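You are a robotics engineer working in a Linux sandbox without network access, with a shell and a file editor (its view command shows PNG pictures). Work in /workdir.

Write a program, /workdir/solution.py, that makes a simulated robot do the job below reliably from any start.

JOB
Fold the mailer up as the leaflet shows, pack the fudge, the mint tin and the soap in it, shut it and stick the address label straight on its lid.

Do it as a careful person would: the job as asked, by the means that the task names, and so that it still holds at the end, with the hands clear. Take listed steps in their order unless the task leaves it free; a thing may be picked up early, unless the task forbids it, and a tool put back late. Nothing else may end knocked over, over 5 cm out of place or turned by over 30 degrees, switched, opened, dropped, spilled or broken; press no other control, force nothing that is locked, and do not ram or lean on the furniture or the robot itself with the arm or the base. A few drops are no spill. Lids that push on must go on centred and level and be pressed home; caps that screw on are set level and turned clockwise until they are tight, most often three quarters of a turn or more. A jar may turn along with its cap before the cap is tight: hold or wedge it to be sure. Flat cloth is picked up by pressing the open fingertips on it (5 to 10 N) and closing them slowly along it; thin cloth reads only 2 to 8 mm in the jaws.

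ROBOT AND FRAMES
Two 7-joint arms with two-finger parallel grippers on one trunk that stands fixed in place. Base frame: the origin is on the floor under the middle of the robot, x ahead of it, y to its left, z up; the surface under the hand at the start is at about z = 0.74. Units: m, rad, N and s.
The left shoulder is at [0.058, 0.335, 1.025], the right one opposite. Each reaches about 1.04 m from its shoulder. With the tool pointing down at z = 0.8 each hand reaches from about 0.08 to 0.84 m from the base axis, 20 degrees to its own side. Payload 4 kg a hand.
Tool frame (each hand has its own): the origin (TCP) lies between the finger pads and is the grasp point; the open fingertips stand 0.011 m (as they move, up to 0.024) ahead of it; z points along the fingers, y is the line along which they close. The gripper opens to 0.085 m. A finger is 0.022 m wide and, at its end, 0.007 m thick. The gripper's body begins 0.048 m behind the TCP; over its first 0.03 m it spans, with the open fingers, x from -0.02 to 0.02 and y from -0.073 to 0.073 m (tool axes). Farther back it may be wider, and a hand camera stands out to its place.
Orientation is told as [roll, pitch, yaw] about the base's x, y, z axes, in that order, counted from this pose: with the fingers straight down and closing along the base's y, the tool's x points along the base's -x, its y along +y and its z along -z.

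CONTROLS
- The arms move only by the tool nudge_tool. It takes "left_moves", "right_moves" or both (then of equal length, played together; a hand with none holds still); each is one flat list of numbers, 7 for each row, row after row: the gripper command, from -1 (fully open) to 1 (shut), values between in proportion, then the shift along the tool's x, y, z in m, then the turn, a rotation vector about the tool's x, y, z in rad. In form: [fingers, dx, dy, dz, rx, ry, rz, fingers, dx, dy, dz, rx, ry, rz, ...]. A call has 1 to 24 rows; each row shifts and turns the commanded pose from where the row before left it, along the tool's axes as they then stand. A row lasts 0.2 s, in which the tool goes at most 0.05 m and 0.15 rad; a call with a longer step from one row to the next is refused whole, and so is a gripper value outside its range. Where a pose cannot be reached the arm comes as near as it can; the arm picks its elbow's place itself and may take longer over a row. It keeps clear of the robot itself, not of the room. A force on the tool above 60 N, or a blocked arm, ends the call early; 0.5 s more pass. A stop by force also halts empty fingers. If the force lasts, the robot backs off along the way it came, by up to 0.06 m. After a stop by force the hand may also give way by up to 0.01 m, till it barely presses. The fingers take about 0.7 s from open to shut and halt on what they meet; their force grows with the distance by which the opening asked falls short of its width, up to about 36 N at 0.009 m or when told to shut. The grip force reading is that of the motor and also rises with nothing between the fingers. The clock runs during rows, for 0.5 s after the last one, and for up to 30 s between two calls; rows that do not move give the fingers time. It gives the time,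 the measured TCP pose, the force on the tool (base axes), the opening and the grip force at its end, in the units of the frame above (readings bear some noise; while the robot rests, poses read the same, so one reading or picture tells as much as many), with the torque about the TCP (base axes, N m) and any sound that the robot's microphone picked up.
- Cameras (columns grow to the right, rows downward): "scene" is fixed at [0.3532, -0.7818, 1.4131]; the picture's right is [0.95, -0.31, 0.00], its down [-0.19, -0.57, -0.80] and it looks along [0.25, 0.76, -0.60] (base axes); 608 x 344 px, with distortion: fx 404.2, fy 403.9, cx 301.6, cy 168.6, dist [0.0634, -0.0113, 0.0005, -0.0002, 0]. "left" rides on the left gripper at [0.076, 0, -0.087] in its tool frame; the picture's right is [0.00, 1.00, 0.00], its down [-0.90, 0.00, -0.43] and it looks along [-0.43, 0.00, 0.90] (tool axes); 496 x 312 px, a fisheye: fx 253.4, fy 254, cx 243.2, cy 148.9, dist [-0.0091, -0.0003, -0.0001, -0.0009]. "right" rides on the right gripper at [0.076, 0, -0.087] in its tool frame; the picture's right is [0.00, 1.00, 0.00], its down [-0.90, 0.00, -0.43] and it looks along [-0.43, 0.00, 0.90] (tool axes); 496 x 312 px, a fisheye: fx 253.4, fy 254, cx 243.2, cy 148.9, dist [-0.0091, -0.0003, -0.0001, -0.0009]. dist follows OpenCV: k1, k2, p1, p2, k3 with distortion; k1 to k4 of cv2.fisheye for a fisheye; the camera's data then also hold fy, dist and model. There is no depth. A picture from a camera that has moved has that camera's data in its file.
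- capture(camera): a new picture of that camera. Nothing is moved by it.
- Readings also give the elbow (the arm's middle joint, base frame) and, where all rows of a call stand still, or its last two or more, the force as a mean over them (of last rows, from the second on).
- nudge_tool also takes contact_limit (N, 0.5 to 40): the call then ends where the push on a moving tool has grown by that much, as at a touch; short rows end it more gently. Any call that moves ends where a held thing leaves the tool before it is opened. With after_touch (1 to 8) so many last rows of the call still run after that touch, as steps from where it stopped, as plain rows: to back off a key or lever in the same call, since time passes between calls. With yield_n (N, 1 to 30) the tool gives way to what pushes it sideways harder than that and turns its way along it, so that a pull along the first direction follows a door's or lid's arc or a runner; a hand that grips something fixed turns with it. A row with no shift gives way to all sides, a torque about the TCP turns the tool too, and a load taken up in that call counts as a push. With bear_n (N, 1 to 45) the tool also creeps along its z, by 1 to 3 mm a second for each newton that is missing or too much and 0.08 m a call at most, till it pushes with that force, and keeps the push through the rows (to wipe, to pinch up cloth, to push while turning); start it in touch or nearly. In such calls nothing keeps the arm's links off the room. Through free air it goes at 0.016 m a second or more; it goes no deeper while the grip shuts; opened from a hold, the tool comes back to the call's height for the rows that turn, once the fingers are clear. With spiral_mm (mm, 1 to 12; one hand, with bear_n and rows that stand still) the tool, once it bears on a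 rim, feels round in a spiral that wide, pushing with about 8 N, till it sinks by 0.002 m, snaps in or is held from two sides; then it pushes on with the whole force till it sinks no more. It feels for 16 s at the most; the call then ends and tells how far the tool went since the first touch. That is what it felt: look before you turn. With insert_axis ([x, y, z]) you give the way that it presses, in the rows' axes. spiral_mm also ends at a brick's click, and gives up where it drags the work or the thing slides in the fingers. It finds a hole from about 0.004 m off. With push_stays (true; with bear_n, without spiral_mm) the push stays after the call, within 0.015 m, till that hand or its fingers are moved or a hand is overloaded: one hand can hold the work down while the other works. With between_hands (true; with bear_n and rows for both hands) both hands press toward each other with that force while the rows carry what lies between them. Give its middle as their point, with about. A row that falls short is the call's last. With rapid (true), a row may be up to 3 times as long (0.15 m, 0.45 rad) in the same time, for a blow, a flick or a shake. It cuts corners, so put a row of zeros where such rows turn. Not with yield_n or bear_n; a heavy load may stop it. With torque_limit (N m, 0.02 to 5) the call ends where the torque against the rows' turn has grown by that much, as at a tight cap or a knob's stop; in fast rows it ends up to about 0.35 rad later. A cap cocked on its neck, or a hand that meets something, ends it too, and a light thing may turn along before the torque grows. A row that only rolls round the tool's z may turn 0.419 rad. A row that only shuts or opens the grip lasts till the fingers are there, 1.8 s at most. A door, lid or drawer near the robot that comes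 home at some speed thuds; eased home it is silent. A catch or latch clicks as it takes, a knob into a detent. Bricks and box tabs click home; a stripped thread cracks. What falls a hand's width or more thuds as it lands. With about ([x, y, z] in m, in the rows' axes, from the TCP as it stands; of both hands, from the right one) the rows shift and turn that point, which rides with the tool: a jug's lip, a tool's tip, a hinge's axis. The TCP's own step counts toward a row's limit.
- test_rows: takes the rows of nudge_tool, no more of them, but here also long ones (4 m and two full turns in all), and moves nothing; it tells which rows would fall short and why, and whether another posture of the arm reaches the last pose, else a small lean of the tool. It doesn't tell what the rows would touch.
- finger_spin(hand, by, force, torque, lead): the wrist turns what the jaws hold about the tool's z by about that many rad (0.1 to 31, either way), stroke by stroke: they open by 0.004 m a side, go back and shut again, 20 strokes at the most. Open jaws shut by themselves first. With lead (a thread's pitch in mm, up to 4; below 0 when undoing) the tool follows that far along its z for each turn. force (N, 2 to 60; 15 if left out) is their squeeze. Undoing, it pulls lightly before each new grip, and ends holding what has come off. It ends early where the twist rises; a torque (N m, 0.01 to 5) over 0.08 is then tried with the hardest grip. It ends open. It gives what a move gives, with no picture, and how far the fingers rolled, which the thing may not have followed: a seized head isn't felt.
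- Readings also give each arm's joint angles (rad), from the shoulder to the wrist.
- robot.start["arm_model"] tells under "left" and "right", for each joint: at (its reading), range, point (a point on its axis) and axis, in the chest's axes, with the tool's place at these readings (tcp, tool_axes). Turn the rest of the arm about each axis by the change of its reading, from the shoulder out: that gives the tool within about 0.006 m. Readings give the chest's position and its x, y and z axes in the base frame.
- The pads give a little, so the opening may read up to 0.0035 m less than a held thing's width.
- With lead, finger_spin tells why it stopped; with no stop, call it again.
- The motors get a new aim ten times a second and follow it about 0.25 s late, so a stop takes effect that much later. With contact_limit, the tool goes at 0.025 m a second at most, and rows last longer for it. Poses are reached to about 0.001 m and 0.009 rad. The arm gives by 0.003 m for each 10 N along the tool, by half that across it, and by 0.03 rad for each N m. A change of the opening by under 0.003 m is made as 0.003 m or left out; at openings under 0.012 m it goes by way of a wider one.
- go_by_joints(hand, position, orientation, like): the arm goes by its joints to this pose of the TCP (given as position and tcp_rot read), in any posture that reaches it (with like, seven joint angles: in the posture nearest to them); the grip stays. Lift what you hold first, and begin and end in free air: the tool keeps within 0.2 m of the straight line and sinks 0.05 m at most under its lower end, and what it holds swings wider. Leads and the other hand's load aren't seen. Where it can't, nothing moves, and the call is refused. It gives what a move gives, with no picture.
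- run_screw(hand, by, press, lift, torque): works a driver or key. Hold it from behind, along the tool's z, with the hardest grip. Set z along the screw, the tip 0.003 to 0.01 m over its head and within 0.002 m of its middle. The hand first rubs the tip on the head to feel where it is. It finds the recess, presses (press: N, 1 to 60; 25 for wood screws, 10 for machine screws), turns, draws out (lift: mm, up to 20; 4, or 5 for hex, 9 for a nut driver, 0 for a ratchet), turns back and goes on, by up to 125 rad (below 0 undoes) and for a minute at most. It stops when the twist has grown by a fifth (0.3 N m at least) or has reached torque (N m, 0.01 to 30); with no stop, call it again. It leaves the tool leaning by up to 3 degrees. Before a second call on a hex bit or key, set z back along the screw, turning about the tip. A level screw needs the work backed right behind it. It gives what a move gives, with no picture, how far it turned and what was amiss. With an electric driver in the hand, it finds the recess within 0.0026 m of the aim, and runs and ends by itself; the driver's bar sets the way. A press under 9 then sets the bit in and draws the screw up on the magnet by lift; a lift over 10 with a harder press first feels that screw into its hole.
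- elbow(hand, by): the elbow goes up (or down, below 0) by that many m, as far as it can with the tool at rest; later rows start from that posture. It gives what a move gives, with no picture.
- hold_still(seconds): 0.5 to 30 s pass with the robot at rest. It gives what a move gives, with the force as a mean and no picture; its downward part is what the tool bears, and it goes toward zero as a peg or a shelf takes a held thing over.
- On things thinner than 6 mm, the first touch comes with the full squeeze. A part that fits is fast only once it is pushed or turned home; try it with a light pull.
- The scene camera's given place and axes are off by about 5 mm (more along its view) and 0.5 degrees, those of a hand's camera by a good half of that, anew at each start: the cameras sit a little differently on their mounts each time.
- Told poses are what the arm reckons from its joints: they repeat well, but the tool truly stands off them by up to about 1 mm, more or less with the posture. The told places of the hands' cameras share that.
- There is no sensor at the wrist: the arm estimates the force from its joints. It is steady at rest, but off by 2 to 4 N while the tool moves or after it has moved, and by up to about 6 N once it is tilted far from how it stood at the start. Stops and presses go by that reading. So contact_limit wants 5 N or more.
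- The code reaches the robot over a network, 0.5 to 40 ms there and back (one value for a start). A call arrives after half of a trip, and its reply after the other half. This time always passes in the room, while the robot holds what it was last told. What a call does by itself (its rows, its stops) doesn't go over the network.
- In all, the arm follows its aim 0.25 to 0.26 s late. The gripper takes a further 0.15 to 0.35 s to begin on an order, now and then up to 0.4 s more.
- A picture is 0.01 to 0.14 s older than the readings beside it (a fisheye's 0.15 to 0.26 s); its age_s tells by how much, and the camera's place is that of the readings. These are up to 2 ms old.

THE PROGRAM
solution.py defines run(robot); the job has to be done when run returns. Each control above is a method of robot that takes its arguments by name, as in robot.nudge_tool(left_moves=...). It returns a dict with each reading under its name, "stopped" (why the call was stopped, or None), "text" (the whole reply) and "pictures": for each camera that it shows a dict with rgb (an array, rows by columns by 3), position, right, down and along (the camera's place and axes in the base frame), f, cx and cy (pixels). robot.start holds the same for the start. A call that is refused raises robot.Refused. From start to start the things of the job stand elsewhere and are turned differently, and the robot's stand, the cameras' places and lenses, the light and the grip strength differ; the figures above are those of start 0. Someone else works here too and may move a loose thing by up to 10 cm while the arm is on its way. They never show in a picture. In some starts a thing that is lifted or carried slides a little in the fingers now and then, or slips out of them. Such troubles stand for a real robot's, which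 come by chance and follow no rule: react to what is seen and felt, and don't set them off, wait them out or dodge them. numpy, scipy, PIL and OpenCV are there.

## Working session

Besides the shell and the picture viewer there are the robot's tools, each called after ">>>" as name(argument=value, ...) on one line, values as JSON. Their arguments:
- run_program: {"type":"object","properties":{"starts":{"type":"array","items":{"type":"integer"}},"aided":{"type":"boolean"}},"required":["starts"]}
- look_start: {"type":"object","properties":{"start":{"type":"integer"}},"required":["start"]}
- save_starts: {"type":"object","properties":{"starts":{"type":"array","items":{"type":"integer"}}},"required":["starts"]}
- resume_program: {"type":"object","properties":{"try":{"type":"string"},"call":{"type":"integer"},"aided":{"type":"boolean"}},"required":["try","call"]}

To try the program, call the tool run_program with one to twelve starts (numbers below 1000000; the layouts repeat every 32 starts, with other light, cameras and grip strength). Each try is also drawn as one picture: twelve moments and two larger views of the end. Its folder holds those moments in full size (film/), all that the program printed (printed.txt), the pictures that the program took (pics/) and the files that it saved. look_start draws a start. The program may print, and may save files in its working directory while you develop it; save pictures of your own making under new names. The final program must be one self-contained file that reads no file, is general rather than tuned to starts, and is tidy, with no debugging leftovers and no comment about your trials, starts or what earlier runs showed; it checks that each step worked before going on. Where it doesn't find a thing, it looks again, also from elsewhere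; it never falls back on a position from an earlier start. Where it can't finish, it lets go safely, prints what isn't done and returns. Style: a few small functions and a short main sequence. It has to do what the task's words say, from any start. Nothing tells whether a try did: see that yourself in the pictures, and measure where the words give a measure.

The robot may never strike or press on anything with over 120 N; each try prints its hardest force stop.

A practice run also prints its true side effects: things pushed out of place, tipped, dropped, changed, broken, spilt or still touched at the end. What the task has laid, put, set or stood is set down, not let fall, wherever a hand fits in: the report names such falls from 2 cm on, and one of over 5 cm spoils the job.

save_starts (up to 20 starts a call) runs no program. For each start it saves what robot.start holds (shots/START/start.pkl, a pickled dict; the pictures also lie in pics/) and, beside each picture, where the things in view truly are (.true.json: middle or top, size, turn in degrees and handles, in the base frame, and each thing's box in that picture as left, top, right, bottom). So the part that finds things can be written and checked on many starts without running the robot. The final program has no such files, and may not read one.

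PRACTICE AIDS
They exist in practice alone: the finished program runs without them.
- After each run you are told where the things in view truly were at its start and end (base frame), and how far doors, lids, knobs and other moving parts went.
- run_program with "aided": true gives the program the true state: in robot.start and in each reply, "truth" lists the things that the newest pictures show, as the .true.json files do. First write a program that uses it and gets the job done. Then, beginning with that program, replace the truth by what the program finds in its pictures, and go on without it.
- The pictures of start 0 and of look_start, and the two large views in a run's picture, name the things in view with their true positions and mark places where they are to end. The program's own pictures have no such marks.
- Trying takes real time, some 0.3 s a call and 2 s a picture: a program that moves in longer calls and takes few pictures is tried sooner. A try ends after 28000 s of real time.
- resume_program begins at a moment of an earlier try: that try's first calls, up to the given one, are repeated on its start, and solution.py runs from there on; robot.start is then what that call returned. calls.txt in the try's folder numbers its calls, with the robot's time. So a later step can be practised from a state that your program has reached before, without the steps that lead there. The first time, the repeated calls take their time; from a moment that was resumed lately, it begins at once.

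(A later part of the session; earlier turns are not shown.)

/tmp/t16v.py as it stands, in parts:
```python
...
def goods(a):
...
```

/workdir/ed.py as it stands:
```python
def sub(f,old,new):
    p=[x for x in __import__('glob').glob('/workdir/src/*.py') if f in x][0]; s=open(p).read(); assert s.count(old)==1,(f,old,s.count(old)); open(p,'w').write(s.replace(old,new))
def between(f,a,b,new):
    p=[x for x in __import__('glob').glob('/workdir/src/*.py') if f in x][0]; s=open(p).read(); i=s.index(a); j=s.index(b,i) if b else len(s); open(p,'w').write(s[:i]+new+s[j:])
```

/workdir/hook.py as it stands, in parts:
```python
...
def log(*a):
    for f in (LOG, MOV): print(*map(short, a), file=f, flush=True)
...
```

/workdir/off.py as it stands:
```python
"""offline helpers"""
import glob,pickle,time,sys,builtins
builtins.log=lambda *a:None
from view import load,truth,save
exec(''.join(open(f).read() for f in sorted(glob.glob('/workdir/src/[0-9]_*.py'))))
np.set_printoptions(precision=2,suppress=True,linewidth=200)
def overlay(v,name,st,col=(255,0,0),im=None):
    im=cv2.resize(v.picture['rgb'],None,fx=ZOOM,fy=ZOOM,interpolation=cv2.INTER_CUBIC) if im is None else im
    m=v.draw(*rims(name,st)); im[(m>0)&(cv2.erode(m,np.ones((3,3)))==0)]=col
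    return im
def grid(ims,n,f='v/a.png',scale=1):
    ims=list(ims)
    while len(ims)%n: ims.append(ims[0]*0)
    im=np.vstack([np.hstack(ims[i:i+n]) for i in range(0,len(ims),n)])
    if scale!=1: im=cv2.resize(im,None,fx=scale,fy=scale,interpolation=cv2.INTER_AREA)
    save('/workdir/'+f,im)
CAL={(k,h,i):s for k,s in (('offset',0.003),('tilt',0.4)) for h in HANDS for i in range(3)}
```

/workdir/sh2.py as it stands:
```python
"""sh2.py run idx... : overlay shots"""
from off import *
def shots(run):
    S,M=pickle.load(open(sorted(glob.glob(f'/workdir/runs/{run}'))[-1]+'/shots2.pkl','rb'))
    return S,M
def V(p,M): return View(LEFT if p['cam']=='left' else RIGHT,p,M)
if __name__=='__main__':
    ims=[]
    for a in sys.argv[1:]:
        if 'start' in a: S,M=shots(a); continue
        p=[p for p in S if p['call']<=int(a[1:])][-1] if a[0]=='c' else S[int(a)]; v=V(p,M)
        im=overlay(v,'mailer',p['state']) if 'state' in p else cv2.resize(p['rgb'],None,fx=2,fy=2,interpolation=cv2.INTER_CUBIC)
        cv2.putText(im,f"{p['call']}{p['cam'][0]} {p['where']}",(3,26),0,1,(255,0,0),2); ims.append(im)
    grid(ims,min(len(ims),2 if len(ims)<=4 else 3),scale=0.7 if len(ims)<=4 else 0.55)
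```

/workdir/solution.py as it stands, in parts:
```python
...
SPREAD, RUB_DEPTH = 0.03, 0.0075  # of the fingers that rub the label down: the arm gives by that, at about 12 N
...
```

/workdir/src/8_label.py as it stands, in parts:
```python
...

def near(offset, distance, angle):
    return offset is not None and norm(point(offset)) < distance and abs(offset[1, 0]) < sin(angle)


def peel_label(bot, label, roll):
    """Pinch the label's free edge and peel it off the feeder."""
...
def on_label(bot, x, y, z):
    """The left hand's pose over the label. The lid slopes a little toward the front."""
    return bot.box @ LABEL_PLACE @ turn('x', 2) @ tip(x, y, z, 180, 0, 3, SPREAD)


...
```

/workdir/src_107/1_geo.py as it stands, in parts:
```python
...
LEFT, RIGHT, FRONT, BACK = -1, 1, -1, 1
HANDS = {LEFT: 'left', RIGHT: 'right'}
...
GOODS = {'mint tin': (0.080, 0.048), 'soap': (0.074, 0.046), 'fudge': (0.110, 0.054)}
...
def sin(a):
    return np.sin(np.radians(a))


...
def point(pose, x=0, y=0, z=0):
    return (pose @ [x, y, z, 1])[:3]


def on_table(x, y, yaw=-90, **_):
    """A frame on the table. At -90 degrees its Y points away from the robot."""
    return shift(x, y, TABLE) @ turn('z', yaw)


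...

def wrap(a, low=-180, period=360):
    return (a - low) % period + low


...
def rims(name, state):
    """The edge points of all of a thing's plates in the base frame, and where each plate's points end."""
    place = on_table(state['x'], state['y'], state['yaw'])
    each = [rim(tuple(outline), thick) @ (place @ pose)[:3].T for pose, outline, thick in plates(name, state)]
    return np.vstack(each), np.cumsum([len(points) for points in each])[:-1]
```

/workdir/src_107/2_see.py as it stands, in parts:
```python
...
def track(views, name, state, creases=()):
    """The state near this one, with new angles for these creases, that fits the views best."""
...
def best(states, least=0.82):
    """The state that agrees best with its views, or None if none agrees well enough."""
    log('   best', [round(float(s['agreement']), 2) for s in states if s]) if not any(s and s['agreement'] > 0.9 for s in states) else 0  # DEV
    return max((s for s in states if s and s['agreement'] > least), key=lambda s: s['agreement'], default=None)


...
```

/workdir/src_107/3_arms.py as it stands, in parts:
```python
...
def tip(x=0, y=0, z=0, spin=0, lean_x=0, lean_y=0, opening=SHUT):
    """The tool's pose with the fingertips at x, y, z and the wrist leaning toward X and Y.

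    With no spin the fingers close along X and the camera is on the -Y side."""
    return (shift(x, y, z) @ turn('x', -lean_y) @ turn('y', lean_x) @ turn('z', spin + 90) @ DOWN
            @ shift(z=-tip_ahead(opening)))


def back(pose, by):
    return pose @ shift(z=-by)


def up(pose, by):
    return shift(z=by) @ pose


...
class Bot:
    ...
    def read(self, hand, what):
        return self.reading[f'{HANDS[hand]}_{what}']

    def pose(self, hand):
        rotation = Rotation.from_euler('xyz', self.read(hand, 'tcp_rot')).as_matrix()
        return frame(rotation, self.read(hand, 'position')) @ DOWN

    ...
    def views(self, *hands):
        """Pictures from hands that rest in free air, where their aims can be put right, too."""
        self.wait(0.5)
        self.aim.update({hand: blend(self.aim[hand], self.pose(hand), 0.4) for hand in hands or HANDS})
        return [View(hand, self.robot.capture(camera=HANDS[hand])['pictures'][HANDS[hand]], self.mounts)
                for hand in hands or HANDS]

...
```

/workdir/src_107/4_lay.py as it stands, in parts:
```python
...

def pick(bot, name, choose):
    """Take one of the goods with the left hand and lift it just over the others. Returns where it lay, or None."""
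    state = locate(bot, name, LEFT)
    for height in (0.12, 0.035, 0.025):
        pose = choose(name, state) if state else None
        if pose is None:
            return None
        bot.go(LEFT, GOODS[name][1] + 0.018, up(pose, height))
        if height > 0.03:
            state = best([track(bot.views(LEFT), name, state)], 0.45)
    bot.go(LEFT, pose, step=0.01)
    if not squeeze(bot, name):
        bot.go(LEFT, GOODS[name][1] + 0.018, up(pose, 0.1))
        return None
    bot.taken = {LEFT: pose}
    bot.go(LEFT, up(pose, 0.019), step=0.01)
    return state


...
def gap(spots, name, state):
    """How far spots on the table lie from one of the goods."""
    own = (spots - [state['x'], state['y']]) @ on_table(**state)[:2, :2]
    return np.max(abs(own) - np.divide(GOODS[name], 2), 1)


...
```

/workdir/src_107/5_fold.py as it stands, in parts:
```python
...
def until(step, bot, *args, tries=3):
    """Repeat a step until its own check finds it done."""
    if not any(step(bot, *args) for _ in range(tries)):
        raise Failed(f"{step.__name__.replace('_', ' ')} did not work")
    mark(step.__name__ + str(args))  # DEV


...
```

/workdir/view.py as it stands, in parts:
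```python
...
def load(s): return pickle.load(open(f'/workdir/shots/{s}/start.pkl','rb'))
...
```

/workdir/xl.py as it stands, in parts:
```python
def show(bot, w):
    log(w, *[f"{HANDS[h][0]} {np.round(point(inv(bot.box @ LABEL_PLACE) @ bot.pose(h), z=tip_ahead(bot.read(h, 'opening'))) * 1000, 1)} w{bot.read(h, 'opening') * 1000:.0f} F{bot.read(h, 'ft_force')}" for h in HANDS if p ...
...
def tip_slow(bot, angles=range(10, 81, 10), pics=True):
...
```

```bash
cd /workdir && df -h . | tail -1; R=$(cd runs; ls 108_*/shots2.pkl 084_*/shots2.pkl 2>/dev/null| cut -d/ -f1); time python3 t24.py $R
```

```text
/dev/vda        252G  5.2G   77G   7% /
084_start312 |m 1/0/q100 1/0/q100 |s 1/0/q100 1/0/q92 |m 1/0/q100 0/0/q100 |s 2/0/q97 1/0/q95 |f 2/0/q100 0/0/q97
084_start313 |f 1/0/q100 0/0/q100 |m 0/2/q100 0/0/q100 |s 1/1/q100 0/0/q94 |m 2/1/q86 1/1/q100 |s 2/0/q100 1/0/q96 |f 1/0/q100 1/0/q100
084_start314 |m 2/0/q100 0/1/q98 |f 1/1/q100 1/1/q100 |s 1/0/q100 2/0/q94 |m 4/0/q98 1/0/q97 |s 2/1/q100 1/1/q94 |f 1/0/q100 1/0/q100
084_start315 |m 2/0/q100 1/0/q100 |f 1/0/q100 1/0/q85 |m 3/1/q97 2/0/q100 |s 2/0/q100 58/10/q40(moved 58, err 4/9) |s 1/0/q98 1/1/q100 |f 1/0/q100 1/0/q100
084_start316 |s 1/0/q100 1/0/q100 |m 1/0/q100 2/1/q100 |f 1/0/q100 0/0/q99 |m 0/0/q100 3/1/q80 |s 1/0/q100 2/0/q89 |s 1/1/q100 1/0/q98 |f 2/0/q100 1/0/q87
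084_start317 |s 1/1/q100 1/0/q98 |m 2/0/q100 1/1/q98 |f 1/0/q100 1/0/q100 |m 3/0/q100 1/0/q97 |s 1/0/q100 1/0/q100 |f 2/0/q100 1/0/q100
084_start318 |m 1/1/q100 1/1/q98 |s 1/1/q100 1/1/q98 |f 1/1/q100 0/0/q98 |m 1/0/q100 1/1/q89 |s 2/1/q100 1/1/q100 |f 1/0/q100 0/0/q100
084_start319 |f 0/0/q100 1/1/q100 |m 2/0/q98 72/0/q72(moved 83, err 10/0) |s 0/0/q100 1/1/q97 |m 1/1/q100 1/0/q98 |s 0/2/q100 2/0/q100 |s 0/1/q100 1/1/q100 |f 2/1/q100 0/0/q100
084_start323 |f 2/0/q100 87/2/q100(moved 89, err 2/0) |m 1/0/q100 1/0/q100 |m 2/0/q100 1/0/q97 |s 1/1/q100 1/0/q100 |f 2/0/q100 0/0/q100
084_start328 |s 2/0/q100 1/0/q97 |m 2/0/q100 1/0/q100 |f 1/0/q100 1/0/q100 |m 3/0/q100 73/12/q18(moved 94, err 24/11) |m 3/0/q100 1/0/q97 |s 2/0/q100 1/0/q98 |f 2/0/q100 0/0/q100
084_start333 |s 1/0/q100 0/1/q86 |m 1/0/q100 1/0/q94 |f 1/0/q100 0/0/q99 |m 2/0/q98 1/1/q92 |s 1/0/q100 1/0/q88 |f 2/0/q100 1/0/q98
084_start342 |m 2/0/q100 1/1/q100 |s 1/1/q100 1/0/q95 |m 2/1/q100 1/0/q100 |s 2/1/q100 1/0/q100 |f 0/0/q100 0/0/q100
108_start400 |s 2/1/q100 1/0/q89 |m 2/1/q98 2/0/q100 |m 4/1/q100 0/1/q100 |s 3/0/q100 1/0/q73 |f 2/1/q100 1/0/q100
108_start401 |f 3/1/q100 1/0/q100 |s 1/1/q100 1/0/q88 |m 1/0/q100 1/1/q100 |m 4/1/q100 1/0/q77 |s 3/0/q100 1/0/q100 |f 2/0/q100 1/0/q100
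108_start402 |s 1/0/q100 61/0/q97(moved 63, err 2/2) |f 1/1/q100 0/0/q100 |m 1/1/q100 1/2/q100 |m 1/0/q100 1/0/q100 |s 1/0/q100 1/0/q86 |f 0/0/q100 1/0/q100
108_start403 |m 1/1/q100 1/1/q86 |f 1/0/q100 0/0/q100 |s 2/0/q94 71/0/q56(moved 98, err 28/0) |m 1/0/q100 1/0/q94 |s 5/0/q100 1/0/q74 |f 1/1/q100 1/0/q100
108_start404 |s 2/0/q100 1/0/q91 |m 1/0/q100 1/0/q97 |m 2/0/q100 1/0/q100 |s 2/1/q100 1/0/q83 |f 3/1/q100 0/0/q99
108_start405 |s 2/0/q100 0/0/q100 |m 2/1/q100 0/1/q98 |f 1/0/q100 1/0/q100 |m 3/0/q100 2/1/q95 |s 2/0/q100 1/0/q98 |f 1/1/q100 0/1/q100
108_start406 |m 1/2/q98 1/1/q98 |s 3/1/q94 1/1/q56 |m 2/2/q100 3/1/q90 |s 1/0/q97 1/0/q98 |f 2/1/q100 0/0/q98
108_start407 |s 1/0/q97 0/0/q98 |m 1/0/q100 1/1/q100 |f 3/0/q100 1/0/q100 |m 1/0/q100 1/1/q97 |s 1/0/q100 2/0/q98 |s 1/0/q100 2/0/q100 |f 1/1/q100 0/0/q100
108_start408 |m 1/1/q100 61/86/q54(moved 85, err 25/90) |m 1/1/q100 0/1/q100 |s 1/0/q100 1/2/q84 |m 2/1/q98 2/0/q80 |s 2/3/q100 1/1/q92 |f 1/1/q100 0/0/q100
108_start409 |f 1/0/q100 1/0/q100 |m 1/0/q100 1/0/q97 |s 1/0/q100 1/0/q84 |m 1/0/q100 1/1/q92 |s 2/0/q100 1/0/q97 |f 1/0/q100 0/0/q100
108_start410 |m 2/2/q100 1/1/q88 |f 2/0/q100 0/1/q100 |s 3/0/q100 1/1/q86 |m 3/1/q100 1/1/q77 |s 3/0/q100 1/0/q95 |f 2/0/q100 0/0/q100
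108_start411 |m 2/0/q100 1/1/q97 |f 2/1/q100 0/0/q100 |m 3/0/q100 1/0/q92 |s 2/0/q100 2/0/q97 |f 2/0/q100 0/0/q100
real	0m39.016s
user	1m4.624s
sys	0m4.334s
```

```bash
cd /workdir && cat > t25.py <<'E'
"""gaps to the other goods after someone moved one"""
from sh2 import *
def tr(p,n):
    for t in p['truth'] or []:
        if n in t['name'] and 'feeder' not in t['name']: return t
def st(t): return dict(x=t['centre'][0],y=t['centre'][1],yaw=t['yaw'])
for f in sorted(glob.glob('runs/*/shots2.pkl')):
    try: S,M=pickle.load(open(f,'rb'))
    except Exception: continue
    last={}
    for i,p in enumerate(S):
        now={n:tr(p,n) for n in GOODS if tr(p,n)}
        for n,t in now.items():
            if n in last and p['where'].startswith('pick') and S[i-1]['where'].startswith(('pick','locate')) and norm(np.subtract(t['centre'],last[n]['centre']))>0.01 and n in prev:
                A={**last,**now}
                print(f[5:17],p['call'],n,last[n]['centre'][:2],last[n]['yaw'],'->',t['centre'][:2],t['yaw'],{m:(round(1000*min(gap(rims(n,st(t))[0][:,:2],m,st(A[m])).min(),9)),round(1000*norm(np.subtract(t['centre'],A[m]['centre'])))) for m in A if m!=n})
        last.update(now); prev=now
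E
python3 t25.py
```

```text
053_start6/s 31 soap [0.609, 0.333] 50.0 -> [0.616, 0.389] 51.0 {'mint tin': (152, 216), 'fudge': (21, 126)}
062_start99/ 31 fudge [0.607, 0.387] -107.0 -> [0.651, 0.417] -109.0 {'mint tin': (164, 322), 'soap': (209, 290)}
084_start315 373 soap [0.376, 0.459] -82.0 -> [0.358, 0.404] -82.0 {'mint tin': (319, 421), 'fudge': (234, 347)}
084_start319 53 mint tin [0.766, 0.346] -19.0 -> [0.84, 0.308] -18.0 {'soap': (113, 212), 'fudge': (231, 306)}
084_start323 31 fudge [0.607, 0.387] -107.0 -> [0.677, 0.332] -109.0 {'mint tin': (188, 291), 'soap': (232, 325)}
084_start328 387 mint tin [0.392, 0.46] -84.0 -> [0.351, 0.375] -84.0 {'soap': (299, 366), 'fudge': (213, 275)}
108_start402 32 soap [0.456, 0.428] 169.0 -> [0.399, 0.402] 171.0 {'mint tin': (60, 126), 'fudge': (273, 338)}
108_start403 73 soap [0.728, 0.177] 177.0 -> [0.631, 0.166] 177.0 {'mint tin': (110, 225), 'fudge': (205, 314)}
108_start408 32 mint tin [0.411, 0.462] 83.0 -> [0.491, 0.492] 78.0 {'soap': (42, 136), 'fudge': (80, 163)}
```

```bash
cd /workdir && python3 - <<'E'
from ed import *
sub('8_','''def near(offset, distance, angle):
    return offset is not None and norm(point(offset)) < distance and abs(offset[1, 0]) < sin(angle)


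''','')
sub('1_','''def wrap(a,''','''def near(offset, distance, angle):
    return offset is not None and norm(point(offset)) < distance and abs(offset[1, 0]) < sin(angle)


def wrap(a,''')
sub('4_','''def pick(bot''','''def still_there(bot, name, state):
    """A closer look at one of the goods. None if it no longer lies where it lay."""
    now = best([track(bot.views(LEFT), name, state)], 0.45)
    return now if now and near(inv(on_table(**state)) @ on_table(**now), 0.012, 10) else None


def pick(bot''')
sub('4_','''            state = best([track(bot.views(LEFT), name, state)], 0.45)
''','''            state = still_there(bot, name, state)
''')
E
cat > x1.py <<'E'
def STEPS():
    def fudge(bot):
        bot.aim = {h: bot.pose(h) for h in HANDS}; bot.opening = {h: bot.read(h, 'opening') for h in HANDS}
        until(pack, bot, 'fudge', tries=8)
    return [fudge]
E
./mk2 resume=108_start404:409 xl.py x1.py
```

```text
1377 lines
```

>>> resume_program(try="085_start404", call=445, aided=true)

```text
start 404: the program ran to its end; ended at 799 s after 42 calls; force stops 0; side effects: none; picture: runs/110_start404/film.png
truly, at the start (base frame, m): mailer middle [0.602, 0.019, 0.741], turned -127.0 degrees; fudge middle [0.805, 0.319, 0.748], turned -144.0 degrees; mailer inside top [0.605, 0.017, 0.743], turned -127.0 degrees; mint tin middle [0.631, 0.282, 0.748], turned 61.0 degrees; soap middle [0.536, 0.377, 0.748], turned 87.0 degrees; address label middle [0.609, -0.344, 0.816], turned -88.0 degrees; mailer right inner wall middle [0.477, -0.147, 0.741], turned to 0.0 degrees (shut 90.0, open 0.0); mailer right wall top middle [0.5, -0.117, 0.741], turned to 0.0 degrees (shut 90.0, open 0.0); mailer left front ear middle [0.601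, 0.172, 0.741], turned to -0.0 degrees (shut 90.0, open 0.0); mailer right outer wall middle [0.522, -0.087, 0.741], turned to -0.0 degrees (shut 90.0, open 0.0); mailer right back ear middle [0.603, -0.133, 0.741], turned to 0.0 degrees (shut 90.0, open 0.0); mailer right front ear middle [0.456, -0.022, 0.741], turned to -0.0 degrees (shut 90.0, open 0.0); label feeder middle [0.642, -0.343, 0.777], turned -88.0 degrees; mailer right lid wing middle [0.683, -0.182, 0.741], turned to 0.0 degrees (shut 90.0, open 0.0); mailer left inner wall middle [0.727, 0.186, 0.741], turned to 0.0 degrees (shut 90.0, open 0.0); mailer left wall top middle [0.705, 0.156, 0.741], turned to 0.0 degrees (shut 90.0, open 0.0)
truly, at the end (base frame, m): mailer middle [0.53, 0.022, 0.741], turned -90.0 degrees; fudge middle [0.533, 0.023, 0.783], turned 90.0 degrees; mailer inside top [0.534, 0.022, 0.743], turned -90.0 degrees; mint tin middle [0.535, 0.022, 0.751], turned 0.0 degrees; soap middle [0.537, 0.022, 0.767], turned 0.0 degrees; address label middle [0.609, -0.344, 0.816], turned -88.0 degrees; mailer tuck flap middle [0.591, 0.022, 0.956], turned to 0.0 degrees (shut 90.0, open 0.0); mailer right lid wing middle [0.59, -0.091, 0.868], turned to 0.0 degrees (shut 90.0, open 0.0); mailer left lid wing middle [0.591, 0.135, 0.868], turned to 0.0 degrees (shut 90.0, open 0.0)
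truly, parts that move: mailer right inner wall turns from 90 (shut) to 0 (open) degrees: 0 at the start, -0.3 to 154.6 on the way, 86.9 at the end; mailer right wall top turns from 90 (shut) to 0 (open) degrees: 0 at the start, 0 to 94 on the way, 92.5 at the end; mailer left front ear turns from 90 (shut) to 0 (open) degrees: -0 at the start, -15.9 to 157.1 on the way, 89.5 at the end; mailer right outer wall turns from 90 (shut) to 0 (open) degrees: -0 at the start, -0 to 90.5 on the way, 89.6 at the end; mailer right back ear turns from 90 (shut) to 0 (open) degrees: 0 at the start, -5.8 to 152.1 on the way, 89.5 at the end; mailer right front ear turns from 90 (shut) to 0 (open) degrees: -0 at the start, -3.4 to 157.6 on the way, 89.5 at the end; mailer right lid wing turns from 90 (shut) to 0 (open) degrees: 0 at the start, 0 to 0 on the way, 0 at the end; mailer left inner wall turns from 90 (shut) to 0 (open) degrees: 0 at the start, 0 to 154.5 on the way, 90.7 at the end
```

```bash
cd /workdir && cat runs/110_start404/moves.txt | cut -c1-200
```

```text
410 make_room:673<pack:983 t734 l:e-0,0,-0 F-1,1,-1 w72 g0 J-0.6,0.1,-0.8,1.2,0.1,1.8,3.0 | (0.53, 0.022, -90.0, 0)
411 make_room:674<pack:983 t735
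   goods {fudge:{x:0.8828 y:0.3722 yaw:-146.5 agreement:1}}
413 rake:590<make_room:684 t742 l:e-1,0,-1 F-2,2,1 w30 g0 J-0.1,1.1,0.0,0.8,-0.2,0.5,0.3
414 rake:590<make_room:684 t743 l:e-1,0,-2 F-1,2,1 w30 g0 J-0.0,1.3,0.1,0.7,-0.2,0.5,0.1
415 rake:591<make_room:684 t745 l:e-1,0,-1 F0,0,1 w30 g0 J0.0,1.2,0.2,0.8,-0.2,0.8,0.1 Lbe=90 Lo=90 Lt=89 Li=91 Lfe=90 B=90
416 rake:592<make_room:684 t746 l:e-1,1,-2 F-1,2,1 w30 g0 J-0.0,1.2,0.2,0.7,-0.3,0.5,0.1
417 make_room:673<pack:983 t752 l:e-0,-0,0 F-1,2,0 w30 g0 J-0.7,0.2,-0.8,1.2,0.1,1.8,3.0
418 make_room:674<pack:983 t753
   goods {fudge:{x:0.8067 y:0.3504 yaw:-136.4 agreement:1}}
420 locate:503<pick:614 t754 l:e0,-1,0 F-0,1,-0 w30 g0 J-0.7,0.2,-0.8,1.2,0.1,1.8,3.0
421 locate:504<pick:614 t755
423 pick:619<pack:986 t761 l:e0,1,-0 F-1,1,-0 w72 g0 J-0.0,0.9,-0.0,0.9,0.0,1.3,-0.1
424 pick:619<pack:986 t762 l:e-0,0,-1 F-1,1,1 w72 g0 J0.1,1.1,0.2,0.5,-0.0,1.4,-0.8
425 still_there:608<pick:621 t764
427 pick:619<pack:986 t765 l:e-0,0,-1 F-0,-1,0 w72 g0 J0.1,1.2,0.2,0.6,-0.0,1.2,-0.8
428 still_there:608<pick:621 t766
430 pick:619<pack:986 t768 l:e-0,1,1 F-1,1,0 w72 g0 J0.1,1.2,0.2,0.6,-0.0,1.2,-0.8
431 pick:622<pack:986 t769 l:e-0,1,-1 F-1,0,0 w72 g0 J0.1,1.2,0.2,0.6,-0.0,1.1,-0.8
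432 squeeze:599<pick:623 t770 l:e-0,1,-1 F-1,0,0 w54 g0 J0.1,1.2,0.2,0.6,-0.0,1.1,-0.8
   squeeze fudge 0.7 0.5
433 squeeze:599<pick:623 t772 l:e-0,1,-1 F-1,1,0 w54 g2 J0.1,1.2,0.2,0.6,-0.0,1.1,-0.8
   squeeze fudge 0.85 1.6
434 pick:627<pack:986 t773 l:e-0,0,-0 F-1,-0,-2 w54 g1 J0.1,1.2,0.2,0.6,-0.0,1.2,-0.8
435 pack:988<<genexpr>:929 t778 l:e-0,-0,-0 F-0,1,-1 w54 g1 J-0.6,0.7,-0.8,1.8,0.4,0.8,1.2 F=91
436 look:482<pack:989 t779 r:e0,1,0 F-0,1,0 w40 g0 J-0.8,0.8,-1.3,1.6,0.3,1.2,2.7 Rt=92 Ro=90
437 look:483<pack:989 t780
  look 438 t780 (530,21,-90.2) q0.99 err 0.2,-0.5,-0.2
439 check_held:973<pack:990 t782
   in hand fudge 0.9333 [500.6 291.5 850. ] [([0.5, 0.293, 0.842], 0)]
441 pack:993<<genexpr>:929 t786 l:e1,0,-0 F-1,0,-0 w54 g2 J0.2,0.8,-0.5,1.7,0.5,0.6,0.6 Ri=87
442 set_down:632<pack:994 t787 l:e-0,-1,0 F-1,2,0 w54 g1 J0.2,0.8,-0.5,1.7,0.6,0.5,0.6
443 set_down:634<pack:994 t788 l:e-0,-0,0 F-1,2,1 w62 g0 J0.2,0.8,-0.5,1.7,0.6,0.5,0.6
444 pack:995<<genexpr>:929 t789 l:e0,0,1 F-1,0,0 w62 g0 J0.0,0.6,-0.7,1.7,0.4,0.8,0.7
445 pack:996<<genexpr>:929 t790
447 pack:997<<genexpr>:929 t792 l:e1,1,0 F-2,1,0 w62 g0 J-0.6,0.6,-0.9,1.7,0.3,1.0,1.3
   inside 292 292
== pack('fudge',) call 447 t792
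== fudge call 447 t792
448 let_go:739<withdraw:1250 t793 l:e-0,0,-0 F-1,1,-1 w62 g0 J-0.7,0.5,-0.9,1.5,0.2,1.3,1.4 Rfe=90 Rbe=90
449 withdraw:1251<run:1267 t794 l:e-0,2,-0 F-1,-0,0 w62 g0 J-0.9,0.6,-0.9,1.5,0.2,1.3,1.6
450 withdraw:1252<run:1267 t797 l:e-0,1,0 F-1,1,-1 w62 g0 J-1.0,0.3,-1.5,1.2,0.4,1.8,2.8
451 withdraw:1252<run:1267 t799 r:e0,-0,1 F1,0,-1 w40 g0 J-0.7,0.3,-1.4,1.1,0.4,1.8,2.6
== end call 451 t799
real 60.4
```

```bash
cd /workdir; for d in runs/108_*; do echo -n "${d:14} "; python3 - $d <<'E'
import sys,re
L=open(sys.argv[1]+'/log.txt').read().split('\n')
off=[l for l in L if 'label off' in l]; rub=[l for l in L if 'rubbed' in l]
print('aim',re.search(r'\} (\[.*?\])',off[2])[1],'laid',[re.search(r'\[\[(.*)\]',l)[1] for l in off[2:-1]],'rub',[re.search(r'\[\((.*?, 2)',l)[1] for l in rub],'lid',re.findall(r'\[\(\[(.*?)\]',rub[-1])[1], 'seen', re.search(r'\{(.*) z',off[-1])[1])
E
done
```

```text
400 aim [536.5   3.5 811.5] laid ['0.532, 0.003, 0.81], -91.0, 2'] rub ['[0.532, 0.003, 0.81], -91.0, 2', '[0.532, 0.003, 0.81], -91.0, 2'] lid 0.535, 0.024, 0.808 seen x:0.5334 y:0.002901
401 aim [535.3   3.5 811.5] laid ['0.533, 0.005, 0.81], -91.0, 2'] rub ['[0.534, 0.005, 0.81], -91.0, 2', '[0.534, 0.005, 0.81], -91.0, 2'] lid 0.534, 0.023, 0.808 seen x:0.5364 y:0.006243
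402 aim [535.8   2.7 811.5] laid ['0.532, 0.003, 0.81], -93.0, 0'] rub ['[0.532, 0.003, 0.81], -93.0, 2', '[0.533, 0.003, 0.81], -93.0, 2'] lid 0.537, 0.022, 0.808 seen x:0.5339 y:0.003839
403 aim [534.1  -0.3 811.5] laid ['0.532, 0.0, 0.81], -90.0, 2'] rub ['[0.533, 0.0, 0.81], -90.0, 2', '[0.531, -0.003, 0.81], -90.0, 2'] lid 0.534, 0.021, 0.808 seen x:0.5321 y:-0.001434
404 aim [533.2   3.  811.5] laid ['0.53, 0.003, 0.81], -91.0, 2'] rub ['[0.53, 0.003, 0.81], -91.0, 2', '[0.53, 0.004, 0.81], -91.0, 2'] lid 0.534, 0.024, 0.808 seen x:0.5306 y:0.004717
405 aim [536.7   1.9 811.5] laid ['0.533, 0.002, 0.81], -90.0, 2'] rub ['[0.533, 0.002, 0.81], -90.0, 2', '[0.533, 0.002, 0.81], -90.0, 2'] lid 0.536, 0.023, 0.808 seen x:0.533 y:0.002712
406 aim [536.8   2.8 811.5] laid ['0.535, 0.003, 0.81], -90.0, 2'] rub ['[0.535, 0.003, 0.81], -90.0, 2', '[0.534, 0.003, 0.81], -90.0, 2'] lid 0.535, 0.023, 0.808 seen x:0.5356 y:0.003666
407 aim [536.4   3.1 811.5] laid ['0.532, 0.004, 0.81], -91.0, 2'] rub ['[0.532, 0.004, 0.81], -91.0, 2', '[0.532, 0.004, 0.81], -91.0, 2'] lid 0.536, 0.024, 0.808 seen x:0.5335 y:0.005228
408 aim [537.1   2.4 811.5] laid ['0.533, 0.004, 0.81], -91.0, 2'] rub ['[0.534, 0.004, 0.81], -91.0, 2', '[0.534, 0.004, 0.81], -91.0, 2'] lid 0.535, 0.023, 0.808 seen x:0.5341 y:0.00447
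409 aim [533.7   1.1 811.5] laid ['0.528, -0.001, 0.811], -92.0, 2'] rub ['[0.528, -0.001, 0.81], -92.0, 2', '[0.528, -0.001, 0.81], -92.0, 2'] lid 0.534, 0.021, 0.808 seen x:0.5286 y:-0.0005688
410 aim [537.    1.1 811.5] laid ['0.536, 0.0, 0.81], -91.0, 2'] rub ['[0.536, 0.0, 0.81], -91.0, 2', '[0.531, 0.001, 0.81], -92.0, 2'] lid 0.536, 0.022, 0.808 seen x:0.5315 y:0.0004471
411 aim [533.5   2.2 811.5] laid ['0.53, 0.003, 0.81], -92.0, 1'] rub ['[0.532, 0.002, 0.81], -92.0, 2', '[0.531, 0.002, 0.81], -91.0, 2'] lid 0.534, 0.023, 0.808 seen x:0.5328 y:0.003078
```

```bash
cd /workdir && ls runs/108_start410/*.pkl | tail -4; grep -E "^56[3-7] " runs/108_start410/moves.txt | cut -c1-150; cat > x1.py <<'E'
def setup(bot):
    bot.aim = {LEFT: up(on_label(bot, 0, 0.025, 0), -0.012), RIGHT: up(bot.box @ tip(0.1, -0.005, 0.07, 90, 30, opening=0.06), -0.012)}
    bot.opening = {LEFT: SPREAD, RIGHT: 0.06}; show(bot, 'start')
def STEPS():
    def rub(bot):
        setup(bot)
        def go(x, y, z=-0.006, step=0.006): bot.go(LEFT, on_label(bot, x, y, z), step=step); show(bot, f'{x} {y:.3f} {z}')
        go(0, 0.025); go(0, -0.04); go(0, 0); go(0, 0, 0.02, 0.01); go(0, 0.025, 0.02, 0.01); go(0, 0.025)
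        for y in np.linspace(0.032, -0.04, 7):
            for x in (-0.015, 0.015): go(x, y)
        go(0, -0.04); go(0, 0)
    return [rub]
E
./mk2 resume=108_start410:$(grep "== label_mailer" runs/108_start410/log.txt | cut -d' ' -f4) xl.py x1.py
```

```text
runs/108_start410/state579.pkl
runs/108_start410/state598.pkl
runs/108_start410/state600.pkl
runs/108_start410/state83.pkl
563 stick_label:1219<<genexpr>:919 t974 r:e-0,1,2 F2,-0,0 w12 g0 J-0.8,1.0,-1.6,1.5,0.6,1.3,2.5
564 rim_held:1052<__enter__:141 t980 r:e1,0,1 F0,0,2 w60 g0 J0.0,0.6,-0.5,1.4,0.4,1.4,-0.5
565 rim_held:1052<__enter__:141 t985 r:e-0,-0,1 F-0,-1,-1 w60 g0 J-0.1,0.8,-0.4,1.7,-0.4,0.6,-1.5
566 rim_held:1053<__enter__:141 t986 r:e0,2,10 F-4,-1,18 w63 g5 J-0.1,0.8,-0.4,1.7,-0.4,0.6,-1.4
567 rub_label:1196<stick_label:1221 t988 l:e10,-0,5 F0,-0,1 w30 g1 J0.4,0.9,-0.5,1.2,0.4,1.1,-0.9
1384 lines
```

>>> resume_program(try="108_start410", call=566, aided=true)

```text
start 410: the program ran to its end; ended at 1042 s after 31 calls; force stops 0; side effects: none; picture: runs/111_start410/film.png
truly, at the start (base frame, m): mailer middle [0.606, -0.095, 0.741], turned 7.0 degrees; fudge middle [0.677, 0.324, 0.748], turned 30.0 degrees; mailer inside top [0.605, -0.091, 0.743], turned 7.0 degrees; mint tin middle [0.521, 0.367, 0.748], turned -12.0 degrees; soap middle [0.447, 0.269, 0.748], turned -15.0 degrees; address label middle [0.592, -0.445, 0.816], turned -63.0 degrees; mailer tuck flap middle [0.572, 0.176, 0.741], turned to -0.0 degrees (shut 90.0, open 0.0); mailer left wall top middle [0.436, -0.116, 0.741], turned to 0.0 degrees (shut 90.0, open 0.0); mailer left outer wall middle [0.474, -0.112, 0.741], turned to -0.0 degrees (shut 90.0, open 0.0); mailer left inner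 wall middle [0.399, -0.121, 0.741], turned to 0.0 degrees (shut 90.0, open 0.0); mailer left lid wing middle [0.471, 0.075, 0.741], turned to 0.0 degrees (shut 90.0, open 0.0); mailer left back ear middle [0.474, -0.019, 0.741], turned to 0.0 degrees (shut 90.0, open 0.0); mailer left front ear middle [0.497, -0.202, 0.741], turned to -0.0 degrees (shut 90.0, open 0.0); mailer lid middle [0.583, 0.089, 0.741], turned to -0.0 degrees (shut 90.0, open 0.0); mailer back wall middle [0.594, -0.002, 0.741], turned to -0.0 degrees (shut 90.0, open 0.0); mailer front wall middle [0.617, -0.188, 0.741], turned to 0.0 degrees (shut 90.0, open 0.0)
truly, at the end (base frame, m): mailer middle [0.536, 0.022, 0.741], turned -91.0 degrees; fudge middle [0.54, 0.021, 0.783], turned 89.0 degrees; mailer inside top [0.54, 0.022, 0.743], turned -91.0 degrees; mint tin middle [0.541, 0.022, 0.751], turned 179.0 degrees; soap middle [0.543, 0.021, 0.767], turned 179.0 degrees; address label middle [0.528, 0.004, 0.81], turned -89.0 degrees
truly, parts that move: mailer tuck flap turns from 90 (shut) to 0 (open) degrees: -0 at the start, -0 to 127.6 on the way, 88.2 at the end; mailer left wall top turns from 90 (shut) to 0 (open) degrees: 0 at the start, 0 to 94.1 on the way, 89.8 at the end; mailer left outer wall turns from 90 (shut) to 0 (open) degrees: -0 at the start, -0 to 90.5 on the way, 89.6 at the end; mailer left inner wall turns from 90 (shut) to 0 (open) degrees: 0 at the start, 0 to 154.3 on the way, 89.5 at the end; mailer left lid wing turns from 90 (shut) to 0 (open) degrees: 0 at the start, 0 to 161.5 on the way, 89.2 at the end; mailer left back ear turns from 90 (shut) to 0 (open) degrees: 0 at the start, -17.3 to 153.8 on the way, 89.5 at the end; mailer left front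 ear turns from 90 (shut) to 0 (open) degrees: -0 at the start, -16.2 to 155.5 on the way, 89.5 at the end; mailer lid turns from 90 (shut) to 0 (open) degrees: -0 at the start, -3.2 to 91.5 on the way, 91.4 at the end
```

```bash
cd /workdir && cat runs/111_start410/log.txt | sed -e 's/ r \[[^]]*\] w6. / /' | cut -c1-200
```

```text
start l [ 0.6 25.4 -0.3] w31 F[-3.1, 2.4, 15.0] F[-3.6, -1.3, 17.6] [([0.536, 0.0, 0.81], -91.0, 2, [0.808, 0.812])] [([0.536, 0.022, 0.808], 91.5)]
0 0.025 -0.006 l [ 0.2 25.4 -0. ] w30 F[-1.1, 1.7, 7.5] F[-3.7, -1.4, 17.9] [([0.536, 0.0, 0.81], -91.0, 2, [0.808, 0.812])] [([0.536, 0.022, 0.808], 91.5)]
   >> 581 rub:1310 stopped in row 4 (left hand): the held thing left the tool; the commanded pose is now the measured one
0 -0.040 -0.006 l [ -0.3 -34.8  -2.5] w30 F[5.1, 0.2, 7.8] F[-4.4, -1.2, 22.3] [([0.536, 0.0, 0.81], -91.0, 2, [0.808, 0.812])] [([0.536, 0.022, 0.808], 91.2)]
0 0.000 -0.006 l [ 1.7 -3.5 -1.1] w30 F[-6.3, 0.1, 10.2] F[-4.3, -1.0, 21.8] [([0.536, 0.0, 0.81], -91.0, 2, [0.808, 0.812])] [([0.536, 0.022, 0.808], 91.5)]
0 0.000 0.02 l [-0.4 -0.3 19.7] w30 F[0.9, 0.7, -1.5] F[-4.5, -1.2, 22.3] [([0.536, 0.0, 0.81], -91.0, 2, [0.808, 0.812])] [([0.536, 0.022, 0.808], 91.5)]
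0 0.025 0.02 l [-0.1 24.1 20. ] w30 F[0.2, -1.2, -1.6] F[-4.4, -1.1, 22.0] [([0.536, 0.0, 0.81], -91.0, 2, [0.808, 0.812])] [([0.536, 0.022, 0.808], 91.5)]
0 0.025 -0.006 l [ 0.3 25.4  0.1] w30 F[-2.5, 2.1, 9.0] F[-4.3, -1.1, 21.9] [([0.537, 0.0, 0.81], -91.0, 2, [0.808, 0.812])] [([0.537, 0.022, 0.809], 91.5)]
-0.015 0.032 -0.006 l [-10.3  30.6   0.3] w31 F[-2.7, -4.1, 8.7] F[-4.3, -1.1, 21.9] [([0.537, 0.0, 0.811], -91.0, 1, [0.809, 0.812])] [([0.537, 0.022, 0.809], 91.5)]
0.015 0.032 -0.006 l [11.2 34.7  0.5] w31 F[-0.8, 4.3, 8.0] F[-4.3, -1.1, 21.9] [([0.538, -0.001, 0.811], -91.0, 1, [0.81, 0.812])] [([0.538, 0.022, 0.809], 91.5)]
-0.015 0.020 -0.006 l [-11.3  22.5  -0.3] w31 F[1.8, -3.8, 6.8] F[-4.4, -1.1, 22.0] [([0.535, 0.0, 0.81], -91.0, 2, [0.808, 0.812])] [([0.536, 0.022, 0.808], 91.2)]
0.015 0.020 -0.006 l [11.1 22.8  0.1] w31 F[-0.5, 5.8, 8.7] F[-4.3, -1.2, 21.8] [([0.535, -0.001, 0.81], -91.0, 2, [0.808, 0.812])] [([0.536, 0.022, 0.808], 91.2)]
-0.015 0.008 -0.006 l [-11.6  10.8  -0.5] w31 F[2.5, -3.7, 6.5] F[-4.3, -1.1, 22.1] [([0.535, -0.001, 0.81], -91.0, 2, [0.808, 0.812])] [([0.536, 0.022, 0.808], 91.2)]
0.015 0.008 -0.006 l [10.7 11.  -0.6] w31 F[1.2, 5.6, 8.0] F[-4.3, -1.2, 21.9] [([0.535, -0.002, 0.81], -91.0, 2, [0.808, 0.812])] [([0.536, 0.022, 0.808], 91.2)]
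-0.015 -0.004 -0.006 l [-11.4  -1.4  -1.2] w31 F[3.5, -3.9, 7.7] F[-4.3, -1.0, 22.0] [([0.528, 0.006, 0.81], -89.0, 2, [0.807, 0.812])] [([0.536, 0.022, 0.808], 91.2)]
0.015 -0.004 -0.006 l [10.4 -1.  -1.3] w32 F[0.1, 6.7, 9.4] F[-4.4, -1.2, 22.0] [([0.528, 0.004, 0.81], -89.0, 2, [0.807, 0.812])] [([0.536, 0.022, 0.808], 91.2)]
-0.015 -0.016 -0.006 l [-11.  -13.1  -1.6] w31 F[3.2, -4.5, 6.3] F[-4.3, -1.1, 21.9] [([0.528, 0.004, 0.81], -89.0, 2, [0.807, 0.812])] [([0.536, 0.022, 0.808], 91.2)]
0.015 -0.016 -0.006 l [ 10.9 -13.6  -1.6] w32 F[0.0, 6.0, 8.6] F[-4.3, -1.2, 21.9] [([0.528, 0.004, 0.81], -89.0, 2, [0.807, 0.812])] [([0.536, 0.022, 0.808], 91.2)]
-0.015 -0.028 -0.006 l [-11.3 -25.5  -2.3] w31 F[2.1, -5.7, 6.0] F[-4.3, -1.2, 22.0] [([0.528, 0.004, 0.81], -89.0, 2, [0.807, 0.812])] [([0.536, 0.022, 0.808], 91.2)]
0.015 -0.028 -0.006 l [ 10.3 -25.1  -2.1] w32 F[1.1, 6.0, 8.8] F[-4.4, -1.3, 22.0] [([0.528, 0.004, 0.81], -89.0, 2, [0.807, 0.812])] [([0.536, 0.022, 0.808], 91.2)]
-0.015 -0.040 -0.006 l [-11.2 -37.5  -2.4] w31 F[2.8, -4.1, 7.1] F[-4.3, -1.1, 22.0] [([0.528, 0.004, 0.81], -89.0, 2, [0.807, 0.812])] [([0.536, 0.022, 0.808], 91.2)]
0.015 -0.040 -0.006 l [ 11.6 -37.2  -2.5] w31 F[1.6, 5.0, 9.0] F[-4.4, -1.3, 21.9] [([0.528, 0.004, 0.81], -89.0, 2, [0.807, 0.812])] [([0.536, 0.022, 0.808], 91.3)]
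0 -0.040 -0.006 l [  3.6 -38.9  -2.6] w31 F[0.6, -3.8, 5.7] F[-4.3, -1.2, 21.8] [([0.528, 0.004, 0.81], -89.0, 2, [0.807, 0.812])] [([0.536, 0.022, 0.808], 91.3)]
0 0.000 -0.006 l [ 2.4 -3.  -0.9] w30 F[-6.8, -1.5, 10.5] F[-4.3, -1.1, 21.7] [([0.528, 0.004, 0.81], -89.0, 2, [0.807, 0.812])] [([0.536, 0.022, 0.808], 91.5)]
== rub call 602 t1022
   >> 606 let_go:739 stopped in row 2 (right hand): the held thing left the tool; the commanded pose is now the measured one
== end call 610 t1042
real 109.3
```

```bash
cd /workdir; cat >> xl.py <<'E'
def setup(bot):
    bot.aim = {LEFT: up(on_label(bot, 0, 0.025, 0), -0.012), RIGHT: up(bot.box @ tip(0.1, -0.005, 0.07, 90, 30, opening=0.06), -0.012)}
    bot.opening = {LEFT: SPREAD, RIGHT: 0.06}; show(bot, 'start')
def rubgo(bot, x, y, z=-0.006, step=0.006): bot.go(LEFT, on_label(bot, x, y, z), step=step); show(bot, f'{x} {y:.3f} {z}')
def tilt(bot):
    bot.go(LEFT, up(bot.aim[LEFT], 0.03), step=0.01); bot.go(RIGHT, back(bot.aim[RIGHT], 0.1)); tip_slow(bot, [20, 35, 50], False)
E
cat > x1.py <<'E'
def STEPS():
    def rub(bot):
        setup(bot)
        for y in (0.025, -0.04, 0): rubgo(bot, 0, y)
    return [rub, tilt]
E
./mk2 resume=108_start410:579 xl.py x1.py
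cat > l3 <<'E'
#!/bin/sh
cat $(ls -d /workdir/runs/* | tail -1)/log.txt | grep -v -E ">>|==" | sed -e 's/ r \[[^]]*\] w6. F\[[^]]*\]//' -e 's/, \[0.[78].., 0.8..\]//g' -e 's/, None, None//' | cut -c1-${1:-170}
E
chmod +x l3
```

```text
1383 lines
```

>>> resume_program(try="108_start410", call=566, aided=true)

```text
start 410: the program ran to its end; ended at 1034 s after 27 calls; force stops 0; side effects: none; picture: runs/112_start410/film.png
truly, at the start (base frame, m): mailer middle [0.606, -0.095, 0.741], turned 7.0 degrees; fudge middle [0.677, 0.324, 0.748], turned 30.0 degrees; mailer inside top [0.605, -0.091, 0.743], turned 7.0 degrees; mint tin middle [0.521, 0.367, 0.748], turned -12.0 degrees; soap middle [0.447, 0.269, 0.748], turned -15.0 degrees; address label middle [0.592, -0.445, 0.816], turned -63.0 degrees; mailer tuck flap middle [0.572, 0.176, 0.741], turned to -0.0 degrees (shut 90.0, open 0.0); mailer left wall top middle [0.436, -0.116, 0.741], turned to 0.0 degrees (shut 90.0, open 0.0); mailer left outer wall middle [0.474, -0.112, 0.741], turned to -0.0 degrees (shut 90.0, open 0.0); mailer left inner wall middle [0.399, -0.121, 0.741], turned to 0.0 degrees (shut 90.0, open 0.0); mailer left lid wing middle [0.471, 0.075, 0.741], turned to 0.0 degrees (shut 90.0, open 0.0); mailer left back ear middle [0.474, -0.019, 0.741], turned to 0.0 degrees (shut 90.0, open 0.0); mailer left front ear middle [0.497, -0.202, 0.741], turned to -0.0 degrees (shut 90.0, open 0.0); mailer lid middle [0.583, 0.089, 0.741], turned to -0.0 degrees (shut 90.0, open 0.0); mailer back wall middle [0.594, -0.002, 0.741], turned to -0.0 degrees (shut 90.0, open 0.0); mailer front wall middle [0.617, -0.188, 0.741], turned to 0.0 degrees (shut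 90.0, open 0.0)
truly, at the end (base frame, m): address label middle [0.537, -0.002, 0.81], turned -91.0 degrees
truly, parts that move: mailer tuck flap turns from 90 (shut) to 0 (open) degrees: -0 at the start, -0 to 88.2 on the way, 88.2 at the end; mailer left wall top turns from 90 (shut) to 0 (open) degrees: 0 at the start, 0 to 89.9 on the way, 89.7 at the end; mailer left outer wall turns from 90 (shut) to 0 (open) degrees: -0 at the start, -0 to 90.4 on the way, 89.6 at the end; mailer left inner wall turns from 90 (shut) to 0 (open) degrees: 0 at the start, 0 to 89.7 on the way, 89.7 at the end; mailer left lid wing turns from 90 (shut) to 0 (open) degrees: 0 at the start, 0 to 89.2 on the way, 89.2 at the end; mailer left back ear turns from 90 (shut) to 0 (open) degrees: 0 at the start, 0 to 0 on the way, 0 at the end; mailer left front ear turns from 90 (shut) to 0 (open) degrees: -0 at the start, -0 to -0 on the way, -0 at the end; mailer lid turns from 90 (shut) to 0 (open) degrees: -0 at the start, -0 to 91.5 on the way, 91.4 at the end
```

```bash
cd /workdir && ./l3; for r in 095 096 102 103 104; do echo $r; sed -n '/^def STEPS/,/^RESUME/p' runs/${r}_start313/solution.py | grep -v RESUME | cut -c1-200; done
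```

```text
start l [ 0.6 25.4 -0.3] w31 F[-3.1, 2.4, 15.0] [([0.536, 0.0, 0.81], -91.0, 2)] [([0.536, 0.022, 0.808], 91.5)]
0 0.025 -0.006 l [ 0.2 25.4 -0. ] w30 F[-1.1, 1.7, 7.5] [([0.536, 0.0, 0.81], -91.0, 2)] [([0.536, 0.022, 0.808], 91.5)]
0 -0.040 -0.006 l [ -0.3 -34.8  -2.5] w30 F[5.1, 0.2, 7.8] [([0.536, 0.0, 0.81], -91.0, 2)] [([0.536, 0.022, 0.808], 91.2)]
0 0.000 -0.006 l [ 1.7 -3.5 -1.1] w30 F[-6.3, 0.1, 10.2] [([0.536, 0.0, 0.81], -91.0, 2)] [([0.536, 0.022, 0.808], 91.5)]
20 [('address label', [0.567, -0.003, 0.827], 17), ('mailer lid', [0.567, 0.02, 0.825])]
35 [('address label', [0.591, -0.003, 0.831], 33), ('mailer lid', [0.59, 0.02, 0.83])]
50 [('address label', [0.614, -0.003, 0.83], 48), ('mailer lid', [0.613, 0.02, 0.829])]
let go l [-219.9   -2.4   68.7] w50 F[0.4, 1.6, 1.1] r [180.6  -2.1  69.1] w50 F[0.1, -2.1, -2.8] [([0.537, -0.002, 0.81], -91.0, 2)] [([0.537, 0.021, 0.808], 91.4)]
real 63
095
def STEPS():
    def one(bot):
        P = lambda x, y, z, lx=0: bot.box @ LABEL_PLACE @ tip(x, y, z, 0, lx)
        bot.go(RIGHT, SHUT, P(0, 0, 0.1), P(0, 0, 0.01))
        for z in (-0.004, -0.01, -0.02, -0.026):
            bot.go(RIGHT, P(0, 0, z), step=0.003); bot.wait(3); show(bot, f'press {z}')
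        bot.go(RIGHT, P(0, 0, 0.02))
        for x in (-0.028, 0, 0.028):
            for y in (-0.04, -0.02, 0, 0.02, 0.04):
                bot.go(RIGHT, P(x, y, 0.01), P(x, y, 0.004)); bot.go(RIGHT, P(x, y, -0.014), step=0.004); bot.wait(1); show(bot, f'{x} {y}'); bot.go(RIGHT, P(x, y, 0.015))
        bot.go(RIGHT, P(0, 0, 0.1))
    return [one, tip_over]
def withdraw(bot): pass

096
def STEPS():
    return [tip_slow]
def withdraw(bot): pass

102
def STEPS():
    def one(bot):
        P = lambda x, y, z, lx=20: bot.box @ LABEL_PLACE @ tip(x, y, z, 0, lx, opening=0.04) @ shift(y=0.02)
        hold(bot, LEFT, bot.box @ tip(-0.07, 0, LID_TOP, 90, -25, 0, 0.06), 0.06, 0.015)
        bot.go(RIGHT, 0.04, P(-0.006, -0.04, 0.1), P(-0.006, -0.04, 0.01))
        bot.go(RIGHT, P(-0.006, -0.04, -0.005), step=0.003); show(bot, f'press')
        bot.go(RIGHT, P(-0.006, 0.04, -0.003), step=0.006); show(bot, f'rubbed')
        bot.go(RIGHT, P(0, 0.04, 0.1))
        tip_slow(bot, [20, 35, 50], False)
    return [one]
def withdraw(bot): pass

103
def STEPS():
    def one(bot):
        P = lambda x, y, z, lx=20: bot.box @ LABEL_PLACE @ tip(x, y, z, 0, lx, opening=0.04) @ shift(y=0.02)
        bot.go(RIGHT, 0.04, P(-0.006, -0.04, 0.1))
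        for y in (-0.04, -0.02, 0, 0.02, 0.04):
            bot.go(RIGHT, P(-0.006, y, 0.01))
            bot.go(RIGHT, P(-0.006, y, -0.004), step=0.003); show(bot, f'press')
            bot.go(RIGHT, P(-0.006, y, 0.01))
        bot.go(RIGHT, P(0, 0.04, 0.1))
        tip_slow(bot, [20, 35], False)
    return [one]
def withdraw(bot): pass

104
def STEPS():
    def one(bot):
        P = lambda x, y, z: bot.box @ LABEL_PLACE @ tip(x, y, z, 0, 0, opening=0.04)
        hold(bot, LEFT, bot.box @ tip(-0.08, 0, LID_TOP, 90, -35, 0, 0.06), 0.06, 0.012)
        bot.go(RIGHT, 0.04, P(0, -0.036, 0.1), P(0, -0.036, 0.01))
        bot.go(RIGHT, P(0, -0.036, -0.008), step=0.003); show(bot, f'press')
        bot.go(RIGHT, P(0, 0.038, -0.006), step=0.006); show(bot, f'rubbed')
        bot.go(RIGHT, P(0, 0.038, 0.1))
        tip_slow(bot, [20, 35], False)
    return [one]
def withdraw(bot): pass
```

```bash
cd /workdir; cat > x1.py <<'E'
def STEPS():
    def rub(bot):
        setup(bot)
        def go(x, y, z=-0.006, step=0.006): bot.go(LEFT, on_label(bot, x, y, z), step=step); show(bot, f'{x} {y:.3f} {z}')
        go(0, 0.025); go(0, -0.04); go(0, 0); go(0, 0, 0.02, 0.01); go(0, 0.025, 0.02, 0.01); go(0, 0.025)
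        for z in (-0.006, -0.01, -0.014):
          for y in np.linspace(0.032, -0.04, 7):
            for x in (-0.015, 0.015):
                was = np.subtract(TR['address label']['centre'], TR['mailer lid']['centre'])
                go(x, y, z)
                if norm(np.subtract(TR['address label']['centre'], TR['mailer lid']['centre']) - was) > 0.004: return
    return [rub, tilt]
E
./mk2 resume=108_start410:579 xl.py x1.py
```

```text
1390 lines
```

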